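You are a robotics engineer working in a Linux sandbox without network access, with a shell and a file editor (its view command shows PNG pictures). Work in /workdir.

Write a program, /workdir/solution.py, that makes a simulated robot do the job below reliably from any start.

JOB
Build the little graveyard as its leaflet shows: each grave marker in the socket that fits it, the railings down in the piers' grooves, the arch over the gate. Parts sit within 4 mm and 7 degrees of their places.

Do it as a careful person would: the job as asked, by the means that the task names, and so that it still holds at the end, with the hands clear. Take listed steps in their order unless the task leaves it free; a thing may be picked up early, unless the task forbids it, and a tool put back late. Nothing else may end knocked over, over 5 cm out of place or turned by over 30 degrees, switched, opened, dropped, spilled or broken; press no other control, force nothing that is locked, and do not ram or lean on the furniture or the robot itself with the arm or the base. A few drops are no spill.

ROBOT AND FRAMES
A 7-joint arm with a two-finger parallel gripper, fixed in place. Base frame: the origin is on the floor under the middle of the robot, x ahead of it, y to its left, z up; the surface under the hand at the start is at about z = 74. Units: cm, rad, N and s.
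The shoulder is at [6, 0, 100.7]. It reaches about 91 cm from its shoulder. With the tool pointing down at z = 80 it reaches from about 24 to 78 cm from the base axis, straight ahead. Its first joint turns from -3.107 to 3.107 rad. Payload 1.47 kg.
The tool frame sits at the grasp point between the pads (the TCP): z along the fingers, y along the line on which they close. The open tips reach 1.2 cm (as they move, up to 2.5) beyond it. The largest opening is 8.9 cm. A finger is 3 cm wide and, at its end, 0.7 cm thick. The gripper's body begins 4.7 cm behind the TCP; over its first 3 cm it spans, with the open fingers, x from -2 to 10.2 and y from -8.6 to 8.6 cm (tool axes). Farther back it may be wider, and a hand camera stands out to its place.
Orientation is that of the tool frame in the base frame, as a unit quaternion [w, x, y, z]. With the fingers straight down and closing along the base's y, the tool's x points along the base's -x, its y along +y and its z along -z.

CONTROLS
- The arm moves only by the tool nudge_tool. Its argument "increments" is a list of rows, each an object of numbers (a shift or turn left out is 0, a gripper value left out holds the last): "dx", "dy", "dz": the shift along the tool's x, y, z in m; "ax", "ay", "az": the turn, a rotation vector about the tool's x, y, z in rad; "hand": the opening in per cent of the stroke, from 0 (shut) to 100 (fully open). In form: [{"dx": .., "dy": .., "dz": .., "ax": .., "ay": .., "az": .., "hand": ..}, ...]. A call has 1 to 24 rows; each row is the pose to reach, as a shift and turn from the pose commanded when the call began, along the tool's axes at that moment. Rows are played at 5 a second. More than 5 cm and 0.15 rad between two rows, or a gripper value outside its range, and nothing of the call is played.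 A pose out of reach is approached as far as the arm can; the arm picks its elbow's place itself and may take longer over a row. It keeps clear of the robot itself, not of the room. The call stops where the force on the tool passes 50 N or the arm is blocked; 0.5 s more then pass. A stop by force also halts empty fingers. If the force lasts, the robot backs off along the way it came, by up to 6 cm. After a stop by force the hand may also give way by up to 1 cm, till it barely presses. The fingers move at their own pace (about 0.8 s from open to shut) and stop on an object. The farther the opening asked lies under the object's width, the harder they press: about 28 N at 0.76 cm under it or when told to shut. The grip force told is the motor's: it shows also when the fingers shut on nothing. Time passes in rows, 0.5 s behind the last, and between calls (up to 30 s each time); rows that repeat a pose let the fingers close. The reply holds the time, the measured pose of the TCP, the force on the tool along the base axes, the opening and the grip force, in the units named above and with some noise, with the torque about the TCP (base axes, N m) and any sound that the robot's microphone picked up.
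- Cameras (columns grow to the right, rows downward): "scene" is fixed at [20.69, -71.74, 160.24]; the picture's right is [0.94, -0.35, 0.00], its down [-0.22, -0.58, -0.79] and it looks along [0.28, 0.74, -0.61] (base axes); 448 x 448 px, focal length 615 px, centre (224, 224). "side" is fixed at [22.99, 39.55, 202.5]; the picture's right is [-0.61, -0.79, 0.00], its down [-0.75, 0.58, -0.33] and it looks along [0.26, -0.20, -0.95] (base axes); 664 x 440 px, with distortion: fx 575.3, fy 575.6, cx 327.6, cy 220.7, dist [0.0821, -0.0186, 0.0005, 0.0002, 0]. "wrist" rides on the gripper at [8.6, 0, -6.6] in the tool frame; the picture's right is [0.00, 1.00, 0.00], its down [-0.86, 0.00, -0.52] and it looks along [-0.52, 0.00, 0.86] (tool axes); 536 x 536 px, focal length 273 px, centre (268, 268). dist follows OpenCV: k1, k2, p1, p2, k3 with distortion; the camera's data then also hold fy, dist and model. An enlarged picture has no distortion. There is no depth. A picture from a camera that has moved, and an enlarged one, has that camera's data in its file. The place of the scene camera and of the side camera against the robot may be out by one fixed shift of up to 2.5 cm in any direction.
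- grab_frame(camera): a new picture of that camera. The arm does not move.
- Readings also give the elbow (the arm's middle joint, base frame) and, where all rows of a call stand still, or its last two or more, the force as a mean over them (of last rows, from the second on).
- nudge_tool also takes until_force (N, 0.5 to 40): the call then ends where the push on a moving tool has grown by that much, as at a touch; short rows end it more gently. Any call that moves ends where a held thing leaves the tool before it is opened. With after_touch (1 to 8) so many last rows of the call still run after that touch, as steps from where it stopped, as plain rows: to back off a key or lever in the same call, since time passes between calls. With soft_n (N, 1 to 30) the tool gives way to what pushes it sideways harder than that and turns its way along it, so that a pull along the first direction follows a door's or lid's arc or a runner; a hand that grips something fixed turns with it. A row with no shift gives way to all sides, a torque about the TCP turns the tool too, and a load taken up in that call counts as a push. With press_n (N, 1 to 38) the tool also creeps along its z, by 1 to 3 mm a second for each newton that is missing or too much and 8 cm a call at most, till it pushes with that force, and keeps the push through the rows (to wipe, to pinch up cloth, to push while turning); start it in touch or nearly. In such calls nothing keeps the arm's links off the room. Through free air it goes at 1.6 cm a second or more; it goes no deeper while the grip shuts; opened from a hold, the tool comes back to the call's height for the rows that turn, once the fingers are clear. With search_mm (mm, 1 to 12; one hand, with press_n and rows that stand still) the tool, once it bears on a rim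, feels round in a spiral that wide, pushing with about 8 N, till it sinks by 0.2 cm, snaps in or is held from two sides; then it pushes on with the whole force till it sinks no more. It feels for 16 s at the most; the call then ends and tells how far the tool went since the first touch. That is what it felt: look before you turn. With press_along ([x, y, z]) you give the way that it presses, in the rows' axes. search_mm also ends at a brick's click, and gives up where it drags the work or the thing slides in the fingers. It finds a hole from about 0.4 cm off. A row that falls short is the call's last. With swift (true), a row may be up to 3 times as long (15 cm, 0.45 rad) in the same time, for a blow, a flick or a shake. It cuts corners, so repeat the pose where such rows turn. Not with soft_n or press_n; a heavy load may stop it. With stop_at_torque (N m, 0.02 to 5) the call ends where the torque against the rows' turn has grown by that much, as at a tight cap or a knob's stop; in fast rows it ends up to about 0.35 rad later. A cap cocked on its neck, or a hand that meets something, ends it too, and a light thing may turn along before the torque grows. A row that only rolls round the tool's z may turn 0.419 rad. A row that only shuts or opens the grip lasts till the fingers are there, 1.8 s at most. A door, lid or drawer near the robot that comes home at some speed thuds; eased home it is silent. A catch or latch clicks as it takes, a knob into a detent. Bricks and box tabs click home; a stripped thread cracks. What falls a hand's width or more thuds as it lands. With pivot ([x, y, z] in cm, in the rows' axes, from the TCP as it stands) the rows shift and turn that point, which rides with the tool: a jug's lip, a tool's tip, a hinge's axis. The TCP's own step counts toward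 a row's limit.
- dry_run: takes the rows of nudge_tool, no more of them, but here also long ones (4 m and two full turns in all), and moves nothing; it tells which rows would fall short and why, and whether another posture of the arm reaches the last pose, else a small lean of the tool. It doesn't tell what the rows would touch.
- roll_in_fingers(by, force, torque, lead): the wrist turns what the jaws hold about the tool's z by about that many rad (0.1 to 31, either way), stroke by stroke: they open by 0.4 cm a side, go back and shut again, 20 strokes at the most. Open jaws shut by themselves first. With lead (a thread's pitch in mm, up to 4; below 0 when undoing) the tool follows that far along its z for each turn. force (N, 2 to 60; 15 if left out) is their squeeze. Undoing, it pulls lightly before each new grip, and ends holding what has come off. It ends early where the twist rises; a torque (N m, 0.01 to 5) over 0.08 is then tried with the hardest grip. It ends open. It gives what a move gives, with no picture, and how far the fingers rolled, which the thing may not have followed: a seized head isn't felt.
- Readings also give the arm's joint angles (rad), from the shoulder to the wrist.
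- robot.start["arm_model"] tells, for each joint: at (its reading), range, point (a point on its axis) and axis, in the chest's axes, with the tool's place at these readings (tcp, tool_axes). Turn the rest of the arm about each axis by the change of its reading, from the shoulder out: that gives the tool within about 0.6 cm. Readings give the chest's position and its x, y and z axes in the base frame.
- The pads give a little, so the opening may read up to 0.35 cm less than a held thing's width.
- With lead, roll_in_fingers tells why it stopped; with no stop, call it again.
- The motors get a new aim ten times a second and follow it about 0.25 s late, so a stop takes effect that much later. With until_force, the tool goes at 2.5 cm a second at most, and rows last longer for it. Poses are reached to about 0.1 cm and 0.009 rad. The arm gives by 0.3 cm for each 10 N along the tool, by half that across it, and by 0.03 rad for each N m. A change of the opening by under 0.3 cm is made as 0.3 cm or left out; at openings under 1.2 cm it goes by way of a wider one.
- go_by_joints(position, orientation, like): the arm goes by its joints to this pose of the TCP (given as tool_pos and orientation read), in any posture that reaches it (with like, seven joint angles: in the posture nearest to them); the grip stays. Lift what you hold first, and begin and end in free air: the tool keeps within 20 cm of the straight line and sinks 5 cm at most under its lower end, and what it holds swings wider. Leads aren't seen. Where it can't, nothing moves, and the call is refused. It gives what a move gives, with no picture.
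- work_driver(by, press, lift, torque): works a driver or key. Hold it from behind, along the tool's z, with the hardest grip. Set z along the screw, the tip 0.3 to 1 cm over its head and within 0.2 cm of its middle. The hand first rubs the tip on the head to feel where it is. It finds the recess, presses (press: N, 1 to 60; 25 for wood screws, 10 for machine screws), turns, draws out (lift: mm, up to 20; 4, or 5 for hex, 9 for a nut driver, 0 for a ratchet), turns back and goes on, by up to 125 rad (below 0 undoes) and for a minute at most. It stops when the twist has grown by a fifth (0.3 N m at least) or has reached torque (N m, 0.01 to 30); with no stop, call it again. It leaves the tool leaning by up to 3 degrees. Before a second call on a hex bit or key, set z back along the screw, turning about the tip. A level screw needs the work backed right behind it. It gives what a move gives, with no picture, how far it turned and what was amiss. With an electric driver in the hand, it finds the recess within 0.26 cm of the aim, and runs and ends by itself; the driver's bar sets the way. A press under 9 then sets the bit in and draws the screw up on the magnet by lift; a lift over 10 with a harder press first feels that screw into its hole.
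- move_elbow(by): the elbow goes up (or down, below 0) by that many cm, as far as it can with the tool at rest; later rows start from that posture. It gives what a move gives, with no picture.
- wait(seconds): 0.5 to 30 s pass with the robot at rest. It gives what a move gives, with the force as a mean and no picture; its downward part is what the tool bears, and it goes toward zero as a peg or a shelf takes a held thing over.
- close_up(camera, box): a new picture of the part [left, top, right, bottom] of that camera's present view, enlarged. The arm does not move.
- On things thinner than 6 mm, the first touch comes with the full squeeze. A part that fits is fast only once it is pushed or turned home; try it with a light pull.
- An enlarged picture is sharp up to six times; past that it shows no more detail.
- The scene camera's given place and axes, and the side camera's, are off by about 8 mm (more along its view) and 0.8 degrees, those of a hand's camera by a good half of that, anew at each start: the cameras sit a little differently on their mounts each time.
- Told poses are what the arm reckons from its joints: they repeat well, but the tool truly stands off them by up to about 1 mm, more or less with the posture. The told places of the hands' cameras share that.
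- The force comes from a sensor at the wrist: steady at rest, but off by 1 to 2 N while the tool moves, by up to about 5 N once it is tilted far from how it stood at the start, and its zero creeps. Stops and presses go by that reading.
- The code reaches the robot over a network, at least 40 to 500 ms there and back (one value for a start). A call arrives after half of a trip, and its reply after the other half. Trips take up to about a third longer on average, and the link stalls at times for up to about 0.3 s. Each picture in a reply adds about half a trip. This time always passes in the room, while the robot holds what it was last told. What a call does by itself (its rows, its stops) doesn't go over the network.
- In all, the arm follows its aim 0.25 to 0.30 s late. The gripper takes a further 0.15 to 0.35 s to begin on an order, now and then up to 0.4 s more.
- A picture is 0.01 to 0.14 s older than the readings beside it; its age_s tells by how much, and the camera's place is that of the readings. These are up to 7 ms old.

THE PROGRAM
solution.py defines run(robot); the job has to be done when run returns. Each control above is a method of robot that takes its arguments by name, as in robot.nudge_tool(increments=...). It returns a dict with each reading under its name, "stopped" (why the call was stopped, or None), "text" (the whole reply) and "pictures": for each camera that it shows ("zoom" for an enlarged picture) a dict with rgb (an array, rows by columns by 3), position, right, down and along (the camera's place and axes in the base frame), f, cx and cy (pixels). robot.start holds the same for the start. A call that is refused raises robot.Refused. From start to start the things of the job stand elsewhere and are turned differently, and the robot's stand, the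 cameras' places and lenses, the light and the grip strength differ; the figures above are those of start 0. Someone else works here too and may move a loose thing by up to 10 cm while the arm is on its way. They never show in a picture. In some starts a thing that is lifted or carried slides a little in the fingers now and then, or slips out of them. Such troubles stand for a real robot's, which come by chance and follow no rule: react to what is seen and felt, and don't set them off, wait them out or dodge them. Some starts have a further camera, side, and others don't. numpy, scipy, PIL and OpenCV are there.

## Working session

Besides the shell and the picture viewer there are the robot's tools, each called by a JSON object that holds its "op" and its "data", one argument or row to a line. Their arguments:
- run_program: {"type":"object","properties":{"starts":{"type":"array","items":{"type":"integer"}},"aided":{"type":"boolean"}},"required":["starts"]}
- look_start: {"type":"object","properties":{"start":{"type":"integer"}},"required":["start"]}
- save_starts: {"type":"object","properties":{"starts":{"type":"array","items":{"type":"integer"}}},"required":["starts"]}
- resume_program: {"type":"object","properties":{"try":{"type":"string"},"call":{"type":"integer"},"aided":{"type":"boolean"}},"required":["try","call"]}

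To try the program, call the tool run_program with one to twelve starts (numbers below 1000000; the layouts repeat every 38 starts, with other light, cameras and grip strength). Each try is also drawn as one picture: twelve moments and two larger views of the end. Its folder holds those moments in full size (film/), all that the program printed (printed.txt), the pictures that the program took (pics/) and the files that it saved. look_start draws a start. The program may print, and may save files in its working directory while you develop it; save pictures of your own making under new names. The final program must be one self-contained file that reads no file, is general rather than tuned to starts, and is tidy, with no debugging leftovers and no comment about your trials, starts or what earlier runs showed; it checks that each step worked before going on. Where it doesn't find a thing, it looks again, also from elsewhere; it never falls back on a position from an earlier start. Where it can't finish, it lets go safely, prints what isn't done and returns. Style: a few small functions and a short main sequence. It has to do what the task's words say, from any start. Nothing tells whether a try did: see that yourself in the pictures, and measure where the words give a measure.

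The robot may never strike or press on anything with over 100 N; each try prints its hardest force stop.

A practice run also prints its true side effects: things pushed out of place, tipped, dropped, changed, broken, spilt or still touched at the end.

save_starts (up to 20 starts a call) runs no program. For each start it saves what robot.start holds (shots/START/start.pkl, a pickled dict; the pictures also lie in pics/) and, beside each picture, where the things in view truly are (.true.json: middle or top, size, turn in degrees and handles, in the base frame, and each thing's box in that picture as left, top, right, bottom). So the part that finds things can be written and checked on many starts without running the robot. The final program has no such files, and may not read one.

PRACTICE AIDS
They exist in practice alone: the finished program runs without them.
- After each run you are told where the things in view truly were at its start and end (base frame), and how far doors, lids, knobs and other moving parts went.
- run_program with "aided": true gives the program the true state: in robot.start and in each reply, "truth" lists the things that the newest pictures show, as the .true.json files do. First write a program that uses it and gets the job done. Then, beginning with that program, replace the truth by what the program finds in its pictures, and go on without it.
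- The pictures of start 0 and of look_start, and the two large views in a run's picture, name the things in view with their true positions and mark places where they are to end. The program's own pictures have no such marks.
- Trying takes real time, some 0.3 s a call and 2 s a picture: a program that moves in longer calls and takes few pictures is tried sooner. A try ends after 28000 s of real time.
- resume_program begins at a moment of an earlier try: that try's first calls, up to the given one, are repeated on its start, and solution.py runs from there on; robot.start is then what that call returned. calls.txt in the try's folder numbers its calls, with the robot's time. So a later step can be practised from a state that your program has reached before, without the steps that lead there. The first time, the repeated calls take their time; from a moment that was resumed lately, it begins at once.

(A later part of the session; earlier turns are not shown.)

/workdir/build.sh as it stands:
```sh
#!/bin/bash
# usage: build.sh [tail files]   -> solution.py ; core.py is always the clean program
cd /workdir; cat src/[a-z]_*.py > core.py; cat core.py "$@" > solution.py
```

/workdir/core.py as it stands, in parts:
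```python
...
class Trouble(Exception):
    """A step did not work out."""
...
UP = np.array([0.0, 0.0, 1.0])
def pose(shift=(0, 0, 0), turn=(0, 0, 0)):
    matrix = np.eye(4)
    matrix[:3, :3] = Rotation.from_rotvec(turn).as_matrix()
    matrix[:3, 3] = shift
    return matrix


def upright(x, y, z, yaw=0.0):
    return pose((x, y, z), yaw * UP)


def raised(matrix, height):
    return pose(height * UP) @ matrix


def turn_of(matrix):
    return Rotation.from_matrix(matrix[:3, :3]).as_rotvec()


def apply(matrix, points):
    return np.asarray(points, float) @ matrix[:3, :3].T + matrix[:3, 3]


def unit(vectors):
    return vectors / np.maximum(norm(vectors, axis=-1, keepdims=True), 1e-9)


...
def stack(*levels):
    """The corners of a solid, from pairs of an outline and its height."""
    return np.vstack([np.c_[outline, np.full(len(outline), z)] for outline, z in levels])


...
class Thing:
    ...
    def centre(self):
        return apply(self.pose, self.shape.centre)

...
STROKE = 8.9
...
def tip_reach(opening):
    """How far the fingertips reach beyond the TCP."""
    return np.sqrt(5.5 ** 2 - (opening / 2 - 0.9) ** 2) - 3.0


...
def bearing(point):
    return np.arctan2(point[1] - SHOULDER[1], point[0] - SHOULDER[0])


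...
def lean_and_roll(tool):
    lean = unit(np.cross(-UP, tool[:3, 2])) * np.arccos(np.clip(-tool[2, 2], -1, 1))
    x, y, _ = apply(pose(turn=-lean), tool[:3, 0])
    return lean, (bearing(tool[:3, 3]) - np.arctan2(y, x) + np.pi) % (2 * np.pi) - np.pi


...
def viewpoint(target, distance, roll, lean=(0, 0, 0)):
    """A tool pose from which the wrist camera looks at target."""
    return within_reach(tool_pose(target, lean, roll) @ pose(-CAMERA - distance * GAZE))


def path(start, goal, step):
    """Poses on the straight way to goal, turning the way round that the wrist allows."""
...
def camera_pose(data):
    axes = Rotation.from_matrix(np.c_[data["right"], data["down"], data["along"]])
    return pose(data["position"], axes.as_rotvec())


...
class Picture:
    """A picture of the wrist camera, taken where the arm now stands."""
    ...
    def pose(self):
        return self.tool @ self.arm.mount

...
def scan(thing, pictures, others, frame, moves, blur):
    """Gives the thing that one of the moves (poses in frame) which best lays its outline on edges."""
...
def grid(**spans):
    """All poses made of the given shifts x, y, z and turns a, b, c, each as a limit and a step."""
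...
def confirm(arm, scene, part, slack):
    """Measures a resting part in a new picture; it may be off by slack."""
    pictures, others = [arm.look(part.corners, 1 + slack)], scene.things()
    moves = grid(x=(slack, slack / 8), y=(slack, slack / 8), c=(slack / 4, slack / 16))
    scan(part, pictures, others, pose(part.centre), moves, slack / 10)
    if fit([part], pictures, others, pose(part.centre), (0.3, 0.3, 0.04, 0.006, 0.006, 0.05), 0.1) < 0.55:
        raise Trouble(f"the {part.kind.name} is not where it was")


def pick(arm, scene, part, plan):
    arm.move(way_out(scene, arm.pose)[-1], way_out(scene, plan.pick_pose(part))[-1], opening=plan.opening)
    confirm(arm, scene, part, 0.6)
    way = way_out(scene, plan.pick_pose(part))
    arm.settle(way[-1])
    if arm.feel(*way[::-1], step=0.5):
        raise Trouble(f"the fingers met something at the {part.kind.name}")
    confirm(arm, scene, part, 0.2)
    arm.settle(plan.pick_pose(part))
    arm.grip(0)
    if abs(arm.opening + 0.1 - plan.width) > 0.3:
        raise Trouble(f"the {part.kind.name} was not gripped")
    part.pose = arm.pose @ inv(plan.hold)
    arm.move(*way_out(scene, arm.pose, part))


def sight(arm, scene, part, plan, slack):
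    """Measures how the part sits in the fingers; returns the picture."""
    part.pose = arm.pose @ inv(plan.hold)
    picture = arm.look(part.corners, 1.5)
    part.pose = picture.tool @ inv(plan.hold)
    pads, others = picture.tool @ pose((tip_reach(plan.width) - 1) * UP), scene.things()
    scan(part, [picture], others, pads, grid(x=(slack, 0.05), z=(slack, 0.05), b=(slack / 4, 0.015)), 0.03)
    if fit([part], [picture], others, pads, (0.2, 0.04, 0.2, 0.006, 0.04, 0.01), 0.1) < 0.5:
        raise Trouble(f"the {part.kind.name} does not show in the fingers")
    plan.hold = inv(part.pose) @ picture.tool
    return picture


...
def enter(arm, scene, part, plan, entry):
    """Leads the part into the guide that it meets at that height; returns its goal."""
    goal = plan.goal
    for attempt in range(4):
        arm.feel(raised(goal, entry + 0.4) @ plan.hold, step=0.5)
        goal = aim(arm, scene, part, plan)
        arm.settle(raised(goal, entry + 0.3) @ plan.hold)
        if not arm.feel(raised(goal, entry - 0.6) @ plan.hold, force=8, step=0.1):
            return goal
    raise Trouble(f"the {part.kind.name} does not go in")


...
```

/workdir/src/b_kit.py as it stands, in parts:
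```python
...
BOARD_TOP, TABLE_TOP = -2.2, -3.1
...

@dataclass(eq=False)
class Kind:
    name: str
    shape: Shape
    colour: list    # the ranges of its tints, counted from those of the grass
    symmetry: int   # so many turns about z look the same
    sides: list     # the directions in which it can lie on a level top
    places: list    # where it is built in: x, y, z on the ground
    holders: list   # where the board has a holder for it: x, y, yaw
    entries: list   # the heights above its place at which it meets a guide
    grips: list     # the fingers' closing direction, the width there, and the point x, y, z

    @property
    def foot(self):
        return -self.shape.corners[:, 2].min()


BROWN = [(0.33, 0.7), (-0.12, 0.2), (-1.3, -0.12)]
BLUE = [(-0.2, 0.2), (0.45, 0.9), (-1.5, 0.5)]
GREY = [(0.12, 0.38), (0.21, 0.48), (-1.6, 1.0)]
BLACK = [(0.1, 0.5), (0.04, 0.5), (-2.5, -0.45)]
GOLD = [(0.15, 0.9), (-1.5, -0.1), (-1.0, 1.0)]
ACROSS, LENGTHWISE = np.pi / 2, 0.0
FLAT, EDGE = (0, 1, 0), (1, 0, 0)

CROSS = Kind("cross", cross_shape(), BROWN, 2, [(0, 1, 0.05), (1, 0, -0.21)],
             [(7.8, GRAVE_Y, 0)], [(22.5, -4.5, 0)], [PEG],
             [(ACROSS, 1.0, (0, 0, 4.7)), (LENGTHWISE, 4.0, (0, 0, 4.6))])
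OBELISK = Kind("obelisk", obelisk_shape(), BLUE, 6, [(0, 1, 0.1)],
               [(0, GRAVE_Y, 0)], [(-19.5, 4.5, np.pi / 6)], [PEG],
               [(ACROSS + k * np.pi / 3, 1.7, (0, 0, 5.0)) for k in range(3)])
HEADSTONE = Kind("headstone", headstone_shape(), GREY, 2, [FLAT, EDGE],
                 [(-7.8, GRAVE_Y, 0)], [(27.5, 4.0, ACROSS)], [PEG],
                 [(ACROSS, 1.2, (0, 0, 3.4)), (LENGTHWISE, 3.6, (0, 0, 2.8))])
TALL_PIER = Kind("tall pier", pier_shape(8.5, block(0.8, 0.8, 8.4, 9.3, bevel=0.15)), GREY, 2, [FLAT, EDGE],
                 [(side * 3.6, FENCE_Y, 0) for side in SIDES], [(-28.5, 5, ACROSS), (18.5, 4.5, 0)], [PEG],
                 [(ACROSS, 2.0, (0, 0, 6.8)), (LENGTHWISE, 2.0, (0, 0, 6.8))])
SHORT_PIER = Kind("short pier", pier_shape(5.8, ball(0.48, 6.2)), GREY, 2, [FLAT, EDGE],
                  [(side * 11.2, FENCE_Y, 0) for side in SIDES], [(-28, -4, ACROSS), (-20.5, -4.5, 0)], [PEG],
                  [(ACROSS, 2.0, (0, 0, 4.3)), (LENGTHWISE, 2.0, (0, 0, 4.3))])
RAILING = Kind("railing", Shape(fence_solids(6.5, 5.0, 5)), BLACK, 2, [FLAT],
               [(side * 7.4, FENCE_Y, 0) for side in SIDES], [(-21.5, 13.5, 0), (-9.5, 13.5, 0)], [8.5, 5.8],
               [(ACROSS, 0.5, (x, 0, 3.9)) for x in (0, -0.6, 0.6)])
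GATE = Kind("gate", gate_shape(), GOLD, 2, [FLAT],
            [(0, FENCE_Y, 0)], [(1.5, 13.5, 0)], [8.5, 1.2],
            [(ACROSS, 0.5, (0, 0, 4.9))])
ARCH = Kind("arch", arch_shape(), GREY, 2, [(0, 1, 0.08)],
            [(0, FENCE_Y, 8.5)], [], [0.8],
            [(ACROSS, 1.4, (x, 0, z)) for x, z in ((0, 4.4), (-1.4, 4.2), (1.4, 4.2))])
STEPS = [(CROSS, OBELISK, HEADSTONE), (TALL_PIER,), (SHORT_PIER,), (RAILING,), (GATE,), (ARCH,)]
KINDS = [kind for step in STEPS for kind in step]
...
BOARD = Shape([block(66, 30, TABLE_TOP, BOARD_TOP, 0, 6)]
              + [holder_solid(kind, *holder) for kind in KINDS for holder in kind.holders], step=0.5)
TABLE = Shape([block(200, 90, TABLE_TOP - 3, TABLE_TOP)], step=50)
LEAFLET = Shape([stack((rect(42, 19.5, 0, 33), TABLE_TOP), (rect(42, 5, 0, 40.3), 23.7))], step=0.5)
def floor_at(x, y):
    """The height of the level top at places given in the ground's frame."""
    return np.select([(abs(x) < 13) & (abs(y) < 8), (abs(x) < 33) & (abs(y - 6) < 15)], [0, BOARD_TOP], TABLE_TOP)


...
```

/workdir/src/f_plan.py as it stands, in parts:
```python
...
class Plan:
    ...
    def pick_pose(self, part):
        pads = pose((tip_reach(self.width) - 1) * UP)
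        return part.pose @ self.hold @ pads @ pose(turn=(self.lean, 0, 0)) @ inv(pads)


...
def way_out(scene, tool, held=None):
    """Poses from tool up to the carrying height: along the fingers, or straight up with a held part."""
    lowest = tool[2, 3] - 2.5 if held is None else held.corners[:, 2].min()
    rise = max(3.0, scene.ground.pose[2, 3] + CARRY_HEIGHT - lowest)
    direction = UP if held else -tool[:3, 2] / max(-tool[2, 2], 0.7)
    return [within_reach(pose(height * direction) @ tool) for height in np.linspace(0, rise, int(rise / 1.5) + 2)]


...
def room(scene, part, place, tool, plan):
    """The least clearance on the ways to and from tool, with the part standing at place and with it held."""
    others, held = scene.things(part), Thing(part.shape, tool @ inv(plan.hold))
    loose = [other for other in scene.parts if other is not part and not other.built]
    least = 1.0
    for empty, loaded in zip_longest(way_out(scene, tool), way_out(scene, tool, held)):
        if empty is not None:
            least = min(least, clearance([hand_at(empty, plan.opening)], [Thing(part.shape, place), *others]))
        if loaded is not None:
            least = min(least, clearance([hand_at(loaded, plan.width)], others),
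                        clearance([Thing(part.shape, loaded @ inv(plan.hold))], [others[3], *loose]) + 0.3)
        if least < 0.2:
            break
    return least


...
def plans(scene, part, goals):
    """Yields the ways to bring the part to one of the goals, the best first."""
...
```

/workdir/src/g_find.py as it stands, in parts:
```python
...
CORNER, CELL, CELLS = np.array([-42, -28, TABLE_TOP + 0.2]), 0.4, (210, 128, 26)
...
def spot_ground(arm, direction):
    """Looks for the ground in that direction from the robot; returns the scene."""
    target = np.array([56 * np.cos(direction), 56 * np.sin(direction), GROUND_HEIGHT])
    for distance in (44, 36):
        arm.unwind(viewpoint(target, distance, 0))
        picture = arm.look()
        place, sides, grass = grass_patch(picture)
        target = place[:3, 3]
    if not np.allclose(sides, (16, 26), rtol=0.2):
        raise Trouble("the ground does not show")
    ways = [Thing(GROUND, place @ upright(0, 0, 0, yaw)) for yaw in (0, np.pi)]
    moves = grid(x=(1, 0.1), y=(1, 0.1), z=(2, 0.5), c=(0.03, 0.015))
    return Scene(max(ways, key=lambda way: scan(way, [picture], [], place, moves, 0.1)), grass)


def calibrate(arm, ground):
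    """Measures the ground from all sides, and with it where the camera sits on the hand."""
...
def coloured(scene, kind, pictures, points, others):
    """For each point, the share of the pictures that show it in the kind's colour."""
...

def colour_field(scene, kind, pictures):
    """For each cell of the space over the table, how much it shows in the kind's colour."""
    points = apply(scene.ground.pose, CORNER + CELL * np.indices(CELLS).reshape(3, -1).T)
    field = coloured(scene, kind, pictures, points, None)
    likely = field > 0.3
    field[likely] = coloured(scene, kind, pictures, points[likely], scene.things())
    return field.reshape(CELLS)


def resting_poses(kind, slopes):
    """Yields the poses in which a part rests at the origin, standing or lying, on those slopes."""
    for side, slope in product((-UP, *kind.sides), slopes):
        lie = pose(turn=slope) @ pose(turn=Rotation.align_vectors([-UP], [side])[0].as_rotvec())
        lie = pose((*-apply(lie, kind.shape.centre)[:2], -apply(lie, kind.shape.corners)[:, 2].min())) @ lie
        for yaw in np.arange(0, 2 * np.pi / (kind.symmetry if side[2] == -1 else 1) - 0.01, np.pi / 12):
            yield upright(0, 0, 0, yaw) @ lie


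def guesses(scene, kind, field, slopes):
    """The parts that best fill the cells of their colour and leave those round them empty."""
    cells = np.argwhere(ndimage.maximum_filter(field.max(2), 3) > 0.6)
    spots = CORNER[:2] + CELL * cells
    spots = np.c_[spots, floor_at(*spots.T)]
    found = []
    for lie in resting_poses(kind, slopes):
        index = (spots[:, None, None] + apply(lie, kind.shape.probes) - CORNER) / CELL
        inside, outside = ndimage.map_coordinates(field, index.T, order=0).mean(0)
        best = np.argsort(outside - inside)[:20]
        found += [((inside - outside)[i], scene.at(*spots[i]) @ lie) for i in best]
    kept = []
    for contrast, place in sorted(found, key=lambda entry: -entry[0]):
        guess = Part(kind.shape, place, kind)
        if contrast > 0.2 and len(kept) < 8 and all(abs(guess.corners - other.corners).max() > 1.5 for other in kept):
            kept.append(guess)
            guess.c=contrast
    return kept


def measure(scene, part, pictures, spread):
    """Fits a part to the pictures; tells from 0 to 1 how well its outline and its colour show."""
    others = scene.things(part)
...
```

```bash
cd /workdir; python - <<'E'
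s=open('src/g_find.py').read()
s=s[:s.index('def colour_field')]+'''def colour_field(scene, kind, pictures):
    """For each cell of the space over the table, how much it stands out in the kind's colour."""
    points = apply(scene.ground.pose, CORNER + CELL * np.indices(CELLS).reshape(3, -1).T)
    field = coloured(scene, kind, pictures, points, None)
    likely = field > 0.3
    field[likely] = coloured(scene, kind, pictures, points[likely], scene.things())
    field = field.reshape(CELLS)
    return np.maximum(0, field - ndimage.uniform_filter(field, (25, 25, 1)))


def resting_poses(kind, slopes):
    """Yields the poses in which a part rests at the origin, standing or lying, on those slopes."""
    for side, slope in product((-UP, *kind.sides), slopes):
        lie = pose(turn=slope) @ pose(turn=Rotation.align_vectors([-UP], [side])[0].as_rotvec())
        lie = pose((*-apply(lie, kind.shape.centre)[:2], -apply(lie, kind.shape.corners)[:, 2].min())) @ lie
        for yaw in np.arange(0, 2 * np.pi / (kind.symmetry if side[2] == -1 else 1) - 0.01, np.pi / 12):
            yield upright(0, 0, 0, yaw) @ lie


def guesses(scene, kind, field, slopes):
    """Poses in which a part fills cells of its colour and leaves those round it empty, the best first."""
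    spots = CORNER[:2] + CELL * np.argwhere(ndimage.maximum_filter(field.max(2), 3) > 0.45)
    spots, found, kept = np.c_[spots, floor_at(*spots.T)], [], []
    for lie in resting_poses(kind, slopes):
        index = (spots[:, None, None] + apply(lie, kind.shape.probes) - CORNER) / CELL
        inside, outside = ndimage.map_coordinates(field, index.T, order=0).mean(0)
        found += [(outside[i] - inside[i], scene.at(*spots[i]) @ lie) for i in np.argsort(outside - inside)[:30]]
    for flaw, place in sorted(found, key=lambda entry: entry[0]):
        apart = np.array([abs(apply(place - other, kind.shape.corners)).max() for other in kept])
        if flaw < -0.15 and len(kept) < 20 and (apart > 1.5).all():
            kept.append(place)
    return kept


def measure(scene, part, pictures, moves, spread):
    """Fits a part to the pictures; tells from 0 to 1 how well its outline and its colour show."""
    others = scene.things(part)
    scan(part, pictures, others, pose(part.centre), moves, 0.1)
    share = fit([part], pictures, others, pose(part.centre), spread, 0.2)
    inside, outside = [coloured(scene, part.kind, pictures, points, others).mean()
                       for points in apply(part.pose, part.shape.probes)]
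    return share * min(1.0, (inside - outside) / 0.35)


def admit(scene, kind, places, pictures, moves, spread):
    """Adds to the scene the lacking parts of a kind that show near those places."""
    for place in places:
        part = Part(kind.shape, place, kind)
        if not scene.lacks(kind):
            break
        if all(norm(part.centre - other.centre) > 1 for other in scene.parts):
            if measure(scene, part, pictures, moves, spread) > 0.52:
                scene.parts.append(part)


def recognise(scene, pictures):
    """Finds the parts: first where they belong or last were, then anywhere by their colour."""
    before, scene.parts = scene.parts, []
    for kind in KINDS:
        places = [scene.at(*place) for place in kind.places] + scene.holders(kind)
        places += [part.pose for part in before if part.kind is kind]
        admit(scene, kind, places, pictures, grid(z=(1.8, 0.1)), (0.1, 0.1, 0.1, 0.02, 0.02, 0.03))
    for kind in filter(scene.lacks, KINDS):
        field = colour_field(scene, kind, pictures)
        admit(scene, kind, guesses(scene, kind, field, [(0, 0, 0)]), pictures,
              grid(x=(0.8, 0.2), y=(0.8, 0.2), c=(0.3, 0.06)), (0.3, 0.3, 0.1, 0.02, 0.02, 0.1))


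def survey(arm, scene):
    """Looks over the table from several sides, and from more while a part is lacking."""
    pictures = []
    for y, rolls in ((3, (-1.5, 0, 1.5)), (-14, (-0.8, 0.8)), (14, (-2.2, 2.2))):
        for number, x in enumerate((-21, 0, 21)):
            for roll in rolls[::1 - number % 2 * 2]:
                arm.move(viewpoint(scene.at(x, y, BOARD_TOP)[:3, 3], 35, roll), opening=STROKE)
                pictures.append(arm.look())
        recognise(scene, pictures)
        if not any(map(scene.lacks, KINDS)):
            break


def find_ground(arm):
    for direction in (0, 0.5, -0.5, 1.1, -1.1, 0):
        try:
            scene = spot_ground(arm, direction)
            calibrate(arm, scene.ground)
            return scene
        except Trouble as trouble:
            print(trouble)
    raise Trouble("the graveyard's ground was not found")


'''
s=s.replace('''        arm.unwind(viewpoint(target, distance, 0))
''','''        arm.unwind(viewpoint(target, distance, 0), STROKE)
''')
open('src/g_find.py','w').write(s)

s=open('src/b_kit.py').read()
a=s.index('@dataclass(eq=False)\nclass Part')
s=s[:a]+'''@dataclass(eq=False)
class Part(Thing):
    kind: Kind

    def sits_at(self, place, within=0.25):
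        """Tells whether the part has that pose, or one that looks the same."""
        off = inv(place) @ self.pose
        twist = np.sin(np.arctan2(off[1, 0], off[0, 0]) * self.kind.symmetry / 2) * 2 / self.kind.symmetry
        return norm(off[:3, 3]) < within and np.hypot(twist, norm(off[:3, 2] - UP)) < within / 3


class Scene:
    def __init__(self, ground, grass):
        self.ground, self.grass, self.parts = ground, grass, []

    def things(self, without=None):
        fixed = [Thing(shape, self.ground.pose) for shape in (BOARD, TABLE, LEAFLET)]
        return [self.ground, *fixed, *(part for part in self.parts if part is not without)]

    def at(self, x, y, z, yaw=0.0):
        return self.ground.pose @ upright(x, y, z, yaw)

    def places(self, kind):
        return [self.at(*place) for place in kind.places]

    def holders(self, kind):
        return [self.at(x, y, BOARD_TOP + kind.foot, yaw) for x, y, yaw in kind.holders]

    def free(self, places):
        return [place for place in places if not any(part.sits_at(place) for part in self.parts)]

    def lacks(self, kind):
        return len(kind.places) > sum(part.kind is kind for part in self.parts)

    def built(self, part):
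        return any(map(part.sits_at, self.places(part.kind)))

    def holds(self, part):
        """Tells whether the part stands in a holder or a socket."""
        return any(part.sits_at(place, 0.8) for place in self.places(part.kind) + self.holders(part.kind))


'''
open('src/b_kit.py','w').write(s)
s=open('src/g_find.py').read()
s=s.replace("places = [scene.at(*place) for place in kind.places] + scene.holders(kind)","places = scene.places(kind) + scene.holders(kind)")
open('src/g_find.py','w').write(s)
s=open('src/f_plan.py').read()
s=s.replace("not other.built]","not scene.built(other)]")
open('src/f_plan.py','w').write(s)
E
cat > src/e_arm.py <<'E'
# ---------------------------------------------------------------- the arm

class Arm:
    """The robot, with its measured pose, the pose it was last sent to, and its camera's mount."""

    def __init__(self, robot):
        self.robot = robot
        self.read(robot.start)
        self.aimed = self.pose
        self.mount = inv(self.pose) @ camera_pose(robot.start["pictures"]["wrist"])

    def read(self, reply):
        w, x, y, z = reply["orientation"]
        self.pose = pose(reply["tool_pos"], Rotation.from_quat([x, y, z, w]).as_rotvec())
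        self.opening, self.force = max(0.0, reply["width"]), np.array(reply["wrist_force"])
        self.joints = reply["joint angles"]
        return reply

    def rows(self, poses, **more):
        moves = [inv(self.aimed) @ goal for goal in poses]
        return [dict(zip(("dx", "dy", "dz", "ax", "ay", "az"), map(float, (*m[:3, 3] / 100, *turn_of(m)))), **more)
                for m in moves]

    def nudge(self, goals, step, opening=None, rest=0, **options):
        """Goes through the goals; returns why the arm stopped, if it did."""
        poses = [p for a, b in zip((self.aimed, *goals), goals) for p in path(a, b, step)]
        poses += poses[-1:] * rest
        more = {} if opening is None else {"hand": float(min(100, 100 * opening / STROKE))}
        for first in range(0, len(poses), 24):
            batch = poses[first:first + 24]
            stopped = self.read(self.robot.nudge_tool(increments=self.rows(batch, **more), **options))["stopped"]
            self.aimed = self.pose if stopped else batch[-1]
            if stopped:
                return stopped

    def move(self, *goals, opening=None):
        """Goes through the goals in free air."""
        for way in (goals, goals[-1:]):
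            stopped = self.nudge(way, 3.5, opening, rest=2)
            if stopped:
                raise Trouble(f"a move was stopped: {stopped}")
            miss = inv(self.aimed) @ self.pose
            if norm(miss[:3, 3]) < 0.2 and norm(turn_of(miss)) < 0.02:
                self.aimed = self.aimed @ pose(0.25 * miss[:3, 3], 0.25 * turn_of(miss))
                return
            self.aimed = self.pose
        if norm((self.pose - goals[-1])[:3, 3]) > 0.6:
            raise Trouble("a move fell short")

    def feel(self, *goals, force=6.0, step=0.5):
        """Goes through the goals till something pushes back; tells whether it did."""
        return bool(self.nudge(goals, step, until_force=force))

    def grip(self, opening):
        self.nudge([self.aimed], 1, opening, rest=5)

    def unwind(self, goal, opening=None):
        """Goes to a pose in free air with the elbow straight up."""
        x, y, z, w = map(float, Rotation.from_matrix(goal[:3, :3]).as_quat())
        like = [float(bearing(goal[:3, 3])), 0, 0, 1.9, 0, 1.2, float(lean_and_roll(goal)[1])]
        try:
            self.read(self.robot.go_by_joints(position=goal[:3, 3].tolist(), orientation=[w, x, y, z], like=like))
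            self.aimed = self.pose
        except self.robot.Refused:
            pass
        self.move(goal, opening=opening)

    def look(self, points=None, margin=1.0):
        """A picture of the wrist camera, enlarged to show the points with a margin."""
        box = [48, 0, 488, 440]
        if points is not None:
            local = apply(inv(self.pose @ self.mount), points)
            pixels = np.clip(local[:, :2] / np.maximum(local[:, 2:], 1) * 273 + 268, 0, 536)
            size = int(np.clip(np.ptp(pixels, axis=0).max() + 2 * margin * 273 / local[:, 2].mean(), 90, 500))
            left, top = np.clip((pixels.min(0) + pixels.max(0) - size) / 2, 0, 536 - size).astype(int).tolist()
            box = [left, top, left + size, top + size]
        return Picture(self.robot.close_up(camera="wrist", box=box)["pictures"]["zoom"], self)


E
cat > src/h_work.py <<'E'
# ---------------------------------------------------------------- the work

PECKS = (0, 0, 0.08, -0.08, 0.16, -0.16, 0.25, -0.25)


def confirm(arm, scene, part, slack):
    """Measures a resting part in a new picture; it may be off by slack."""
    pictures, others = [arm.look(part.corners, 1 + slack)], scene.things()
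    moves = grid(x=(slack, slack / 8), y=(slack, slack / 8), c=(slack / 4, slack / 16))
    scan(part, pictures, others, pose(part.centre), moves, slack / 10)
    if fit([part], pictures, others, pose(part.centre), (0.3, 0.3, 0.02, 0.004, 0.004, 0.05), 0.1) < 0.5:
        raise Trouble(f"the {part.kind.name} is not where it was")


def pick(arm, scene, part, plan):
    arm.move(way_out(scene, arm.pose)[-1], way_out(scene, plan.pick_pose(part))[-1], opening=plan.opening)
    confirm(arm, scene, part, 0.4)
    way = way_out(scene, plan.pick_pose(part))
    arm.move(way[-1])
    if arm.feel(*way[::-1], step=0.5):
        raise Trouble(f"the fingers met something at the {part.kind.name}")
    confirm(arm, scene, part, 0.2)
    arm.move(plan.pick_pose(part))
    arm.grip(0)
    if abs(arm.opening + 0.1 - plan.width) > 0.3:
        raise Trouble(f"the {part.kind.name} was not gripped")
    part.pose = arm.pose @ inv(plan.hold)
    arm.move(*way_out(scene, arm.aimed, part))


def sight(arm, scene, part, plan, slack):
    """Measures how the part sits in the fingers, where it may have slid by slack; returns the picture."""
    part.pose = arm.pose @ inv(plan.hold)
    picture = arm.look(part.corners, 1.5)
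    pads, others = picture.tool @ pose((tip_reach(plan.width) - 1) * UP), scene.things(part)
    kept, slid = replace(part), replace(part)
    scan(slid, [picture], others, pads, grid(x=(slack, 0.05), z=(slack, 0.05), b=(slack / 4, 0.015)), 0.03)
    shares = [fit([guess], [picture], others, pads, (0.05, 0.04, 0.05, 0.006, 0.01, 0.01), 0.1) for guess in (kept, slid)]
    if max(shares) < 0.45:
        raise Trouble(f"the {part.kind.name} does not show in the fingers")
    part.pose = (slid if shares[1] > shares[0] + 0.05 else kept).pose
    plan.hold = inv(part.pose) @ picture.tool
    return picture


def aim(scene, part, plan, picture):
    """The part's goal as it shows in the picture, free of the arm's own error."""
    site = [Thing(thing.shape, thing.pose) for thing in (scene.ground, *filter(scene.built, scene.parts))]
    fit(site, [picture], [part, *site], plan.goal, (0.1, 0.1, 0.01, 1e-4, 1e-4, 5e-4), 0.15)
    return site[0].pose @ inv(scene.ground.pose) @ plan.goal


def lower(arm, plan, goal, height, force, step):
    """Lowers the held part till it is that high over goal or is stopped; returns how high it then is."""
    arm.feel(raised(goal, height) @ plan.hold, force=force, step=step)
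    if arm.opening < plan.width - 0.35:
        raise Trouble("the part left the fingers")
    return (arm.pose @ inv(plan.hold) - goal)[2, 3]


def enter(arm, scene, part, plan, entry, goal):
    """Leads the part into the guide that it meets at that height; returns its goal as last seen."""
    force = 12 if plan.width > 0.8 else 6
    for peck in PECKS:
        lower(arm, plan, goal, entry + 0.4, 5, 0.5)
        if entry == part.kind.entries[0] or part.kind is RAILING:
            goal = aim(scene, part, plan, sight(arm, scene, part, plan, 0.3))
        shifted = pose(peck * unit(arm.pose[:3, 0] * (1, 1, 0))) @ goal
        lower(arm, plan, shifted, entry + 0.3, 5, 0.1)
        if lower(arm, plan, shifted, entry - 0.9, force, 0.1) < entry - 0.5:
            return shifted
    raise Trouble(f"the {part.kind.name} does not go in")


def put(arm, scene, part, plan):
    arm.move(way_out(scene, plan.goal @ plan.hold, Thing(part.shape, plan.goal))[-1])
    sight(arm, scene, part, plan, 0.8)
    goal = plan.goal
    for entry in part.kind.entries:
        goal = enter(arm, scene, part, plan, entry, goal)
    if part.kind.entries[-1] > 2:
        lower(arm, plan, goal, 0.5, 10, 0.3)
    if lower(arm, plan, goal, -0.7, 10, 0.1) > 0.3:
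        raise Trouble(f"the {part.kind.name} does not go home")
    arm.grip(plan.width + 1.0)
    part.pose = plan.goal
    arm.move(*way_out(scene, arm.aimed))
    check_seat(arm, scene, part, plan.goal)


def check_seat(arm, scene, part, goal):
    pictures, others = [arm.look(part.corners, 2)], scene.things()
    scan(part, pictures, others, goal, grid(z=(1.8, 0.05)), 0.04)
    share = fit([part], pictures, others, goal, (0.05, 0.05, 0.05, 0.01, 0.01, 0.02), 0.1)
    if share < 0.45 or not part.sits_at(goal):
        raise Trouble(f"the {part.kind.name} does not sit in its place")
    part.pose = goal


def due(scene):
    """The kinds of the first step of the leaflet that is not done."""
    steps = ([kind for kind in step if scene.free(scene.places(kind))] for step in STEPS)
    return next(filter(None, steps), [])


def advance(arm, scene):
    """Builds in one of the parts that are due."""
    for part in [part for part in scene.parts if part.kind in due(scene) and not scene.built(part)]:
        for plan in plans(scene, part, scene.free(scene.places(part.kind))):
            pick(arm, scene, part, plan)
            return put(arm, scene, part, plan)
    raise Trouble("no part that is due can be taken")


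def let_go(arm, scene):
    arm.grip(min(STROKE, arm.opening + 1))
    arm.move(*way_out(scene, arm.pose))


def run(robot):
    arm = Arm(robot)
    scene = find_ground(arm)
    for _ in range(3):
        try:
            survey(arm, scene)
            if not due(scene):
                break
            while due(scene):
                advance(arm, scene)
        except Trouble as trouble:
            print(trouble)
            let_go(arm, scene)
    print("not done:", [kind.name for kind in due(scene)])
E
cat > dev_log.py <<'E'


import os, pickle, time, inspect, builtins
np.set_printoptions(suppress=True,linewidth=200)
_N=[0]; _fit=fit; _LOG=[]; _TR=[None]; _OUT=open('log.txt','w'); _T0=time.time()
_NAMES={'grave cross':CROSS,'pointed obelisk':OBELISK,'round headstone':HEADSTONE,'tall gate pier':TALL_PIER,'short corner pier':SHORT_PIER,'fence railing':RAILING,'graveyard gate':GATE,'gate arch':ARCH}
def say(*a): builtins.print(*a,file=_OUT,flush=True)
_SAID=[]
def print(*a): say('PRINT',*a); _SAID.append(' '.join(map(str,a))[:110])
def _true(part):
    T=[t for t in (_TR[0] or []) if _NAMES.get(t['name']) is part.kind]
    if not T: return ''
    t=min(T,key=lambda t:norm(np.array(t['centre'])-part.centre))
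    return f"| true-est {(np.array(t['centre'])-part.centre).round(2)} tilt {t.get('tilt')} est {np.degrees(np.arccos(np.clip(part.pose[2,2],-1,1))):.1f} yaw {(t['yaw']-np.degrees(np.arctan2(part.pose[1,0],part.pose[0,0]))+30)%60-30:.0f}"
def fit(things,pictures,others,frame,spread,*a,**k):
    who=inspect.stack()[1].function
    if who.startswith('<'): who=inspect.stack()[2].function
    before=things[0].pose.copy()
    r=_fit(things,pictures,others,frame,spread,*a,**k)
    d=inv(frame)@things[0].pose@inv(before)@frame
    name=things[0].kind.name if isinstance(things[0],Part) else 'site'
    if who!='measure' or r>.4: say(f'   fit p{len(_LOG)-1} {who} {name} share {r:.2f} d {d[:3,3].round(2)} {np.degrees(turn_of(d)).round(1)} at {things[0].pose[:3,3].round(2)}',_true(things[0]) if name!='site' and who!='measure' else '')
    if who!='measure': _LOG[-1].setdefault('fits',[]).append((who,name,before,things[0].pose.copy(),r,[(o.kind.name,o.pose) for o in others if isinstance(o,Part)]))
    return r
_pinit=Picture.__init__
def _pi(self,data,arm):
    _pinit(self,data,arm)
    _LOG.append(dict(tool=arm.pose,opening=arm.opening,mount=arm.mount,who=[f.function for f in inspect.stack()[2:6]],t=arm.t,truth=_TR[0],data={k:(cv2.imencode('.png',v)[1] if k=='rgb' else v) for k,v in data.items()}))
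Picture.__init__=_pi
_nudge=Arm.nudge
def _nu(self,goals,step,opening=None,rest=0,**o):
    r=_nudge(self,goals,step,opening,rest,**o)
    e=(self.pose-goals[-1])[:3,3]
    say(f'  t{self.t:.0f} c{_N[0]} {inspect.stack()[2].function} op {opening} uf {o.get("until_force")} -> {self.pose[:3,3].round(2)} err {e.round(2)} rot {np.degrees(norm(turn_of(inv(self.pose)@goals[-1]))):.1f} F {self.force.round(1)} w {self.opening:.2f} q3 {self.joints[2]:.2f} q7 {self.joints[6]:.2f}','TOUCH' if r and 'as much as was asked' in r else r or '',self.snd)
    return r
Arm.nudge=_nu
_read=Arm.read
def _re(self,reply):
    self.t=reply.get('t',0); self.snd=reply.get('heard','')
    return _read(self,reply)
Arm.read=_re
_sight=sight
def sight(arm,scene,part,plan,slack):
    h=plan.hold.copy()
    try: return _sight(arm,scene,part,plan,slack)
    finally:
        d=inv(h)@plan.hold
        say('   slide',(-d[:3,3]).round(2),np.degrees(-turn_of(d)).round(1),_true(part))
        if norm(d[:3,3])>.15: _SAID.append(f'slide {part.kind.name} {(-d[:3,3]).round(1)} {np.degrees(-turn_of(d)).round()}')
_lower=lower
def lower(arm,plan,goal,height,force,step):
    h=_lower(arm,plan,goal,height,force,step); say(f'   lower to {height:.2f} got {h:.2f}')
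    if h>height+.4 and height>-.5: _SAID.append(f'rim{h:.1f}')
    return h
_pick=pick
def pick(arm,scene,part,plan):
    say('==',part.kind.name,part.pose[:3,3].round(1),'w',plan.width,'lean',round(plan.lean,2),'tilt',np.degrees(np.arccos(np.clip(-plan.hold[2,2],-1,1))).round(),'goal',plan.goal[:3,3].round(1),'call',_N[0])
    _SAID.append(part.kind.name[:3].upper())
    return _pick(arm,scene,part,plan)
_recognise=recognise
def recognise(scene,pictures):
    _LOG[-1]['scene']=(scene.ground.pose,scene.grass,len(pictures),[(p.kind.name,p.pose) for p in scene.parts])
    _recognise(scene,pictures)
    for p in scene.parts: say('  FOUND',p.kind.name,p.centre.round(2),'up',p.pose[2,:3].round(2),'built' if scene.built(p) else '',_true(p))
    _SAID.append(f'survey:{len(scene.parts)}/{sum(map(scene.built,scene.parts))}')
class _Robot:
    def __init__(s,r): s.r=r; s.start=r.start; s.Refused=r.Refused
    def __getattr__(s,n):
        def f(**k):
            _N[0]+=1
            r=getattr(s.r,n)(**k)
            if r.get('truth') and r.get('pictures'): _TR[0]=r['truth']
            return r
        return f
_run=run
def run(robot):
    try: _run(_Robot(robot))
    except Exception:
        import traceback; say(traceback.format_exc()); _SAID.append('CRASH '+traceback.format_exc()[-300:])
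    pickle.dump(_LOG,open('log.pkl','wb')); builtins.print('; '.join(_SAID),f'[{time.time()-_T0:.0f}s]')
E
./build.sh dev_log.py; python -c "import solution"; rm -f log.txt
```

```text
(no output)
```

{"op": "run_program", "data": {
  "starts": [1,2],
  "aided": true
}}

```text
start 1: the program ran to its end; ended at 626 s after 270 calls; force stops 0; side effects: none; picture: runs/012_start1/film.png
truly, at the start (base frame, cm): short corner pier middle [56.3, 7.5, 79.0], turned -90.0 degrees; tall gate pier middle [65.8, 15.5, 80.3], turned 0.0 degrees; tall gate pier middle [65.3, -31.5, 80.3], turned -90.0 degrees; short corner pier middle [56.8, 15.0, 79.0], turned 0.0 degrees; fence railing middle [74.3, 8.5, 77.4], turned -90.0 degrees; fence railing middle [74.3, -3.5, 77.4], turned -90.0 degrees; graveyard gate middle [74.3, -14.5, 78.6], turned -90.0 degrees; gate arch middle [77.6, -23.3, 78.0], turned 114.0 degrees; round headstone middle [63.9, -36.6, 78.3], turned -27.0 degrees; pointed obelisk middle [81.0, -0.9, 79.8], turned 13.0 degrees; grave cross middle [37.5, -27.7, 78.1], turned -51.0 degrees; graveyard ground middle [60.8, -13.0, 76.2], turned -90.0 degrees; little graveyard board middle [66.8, -13.0, 75.0], turned -90.0 degrees
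truly, at the end (base frame, cm): short corner pier middle [55.6, -24.2, 79.6], turned 91.0 degrees; tall gate pier middle [55.6, -9.4, 81.0], turned -89.0 degrees; tall gate pier middle [55.7, -16.6, 81.0], turned -90.0 degrees; short corner pier middle [55.6, -1.8, 79.6], turned -90.0 degrees; fence railing middle [55.6, -5.6, 79.6], turned -91.0 degrees; fence railing middle [55.6, -20.4, 79.6], turned -91.0 degrees; graveyard gate middle [55.7, -13.0, 79.6], turned -90.0 degrees; gate arch middle [55.6, -13.0, 88.7], turned 90.0 degrees; round headstone middle [65.0, -5.2, 78.9], turned -90.0 degrees; pointed obelisk middle [65.1, -13.0, 80.4], turned 30.0 degrees; grave cross middle [65.0, -20.8, 79.6], turned -90.0 degrees; tea towel middle [59.8, -60.3, 76.0], its own corners [[59.2, -73.5, 74.1], [65.8, -62.1, 74.2], [54.1, -49.8, 74.1], [57.1, -68.7, 75.9]], 23% lying open; graveyard ground middle [60.8, -13.0, 76.2], turned -90.0 degrees; little graveyard board middle [66.8, -13.0, 75.0], turned -90.0 degrees
survey:11/0; CRO; OBE; HEA; TAL; TAL; SHO; SHO; RAI; RAI; GAT; ARC; survey:11/11; not done: [] [288s]

start 2: the program ran to its end; ended at 620 s after 270 calls; force stops 0; side effects: none; picture: runs/012_start2/film.png
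truly, at the start (base frame, cm): short corner pier middle [56.3, 12.5, 79.0], turned -90.0 degrees; tall gate pier middle [65.8, 20.5, 80.3], turned 0.0 degrees; tall gate pier middle [65.3, -26.5, 80.3], turned -90.0 degrees; short corner pier middle [56.8, 20.0, 79.0], turned 0.0 degrees; fence railing middle [74.3, 13.5, 77.4], turned -90.0 degrees; fence railing middle [74.3, 1.5, 77.4], turned -90.0 degrees; graveyard gate middle [74.3, -9.5, 78.6], turned -90.0 degrees; gate arch middle [72.1, -20.5, 78.0], turned -87.0 degrees; round headstone middle [72.0, -31.3, 78.3], turned -16.0 degrees; pointed obelisk middle [78.6, -6.7, 79.8], turned 1.0 degrees; grave cross middle [46.3, -5.8, 78.1], turned -1.0 degrees; graveyard ground middle [60.8, -8.0, 76.2], turned -90.0 degrees
truly, at the end (base frame, cm): short corner pier middle [55.6, -19.2, 79.6], turned -90.0 degrees; tall gate pier middle [55.6, -4.4, 81.0], turned -89.0 degrees; tall gate pier middle [55.6, -11.6, 81.0], turned -90.0 degrees; short corner pier middle [55.6, 3.2, 79.6], turned -90.0 degrees; fence railing middle [55.6, -0.6, 79.6], turned -90.0 degrees; fence railing middle [55.6, -15.4, 79.6], turned -90.0 degrees; graveyard gate middle [55.7, -8.0, 79.6], turned -90.0 degrees; gate arch middle [55.6, -8.0, 88.7], turned -90.0 degrees; round headstone middle [65.0, -0.2, 78.9], turned -91.0 degrees; pointed obelisk middle [65.0, -8.0, 80.4], turned -30.0 degrees; grave cross middle [65.1, -15.8, 79.6], turned -90.0 degrees; tea towel middle [59.8, -55.3, 76.0], its own corners [[59.2, -68.5, 74.1], [65.8, -57.1, 74.2], [54.1, -44.8, 74.1], [57.1, -63.7, 75.9]], 23% lying open; graveyard ground middle [60.8, -8.0, 76.2], turned -90.0 degrees; little graveyard board middle [66.8, -8.0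, 75.0], turned -90.0 degrees; little graveyard leaflet middle [94.8, -12.9, 87.3], turned -90.0 degrees
survey:11/0; CRO; OBE; HEA; slide headstone [-0.   0.   0.2] [ 0.  0. -1.]; TAL; TAL; SHO; slide short pier [-0.1  0.   0.3] [ 0.  0. -0.]; SHO; RAI; RAI; GAT; ARC; survey:11/11; not done: [] [283s]
```

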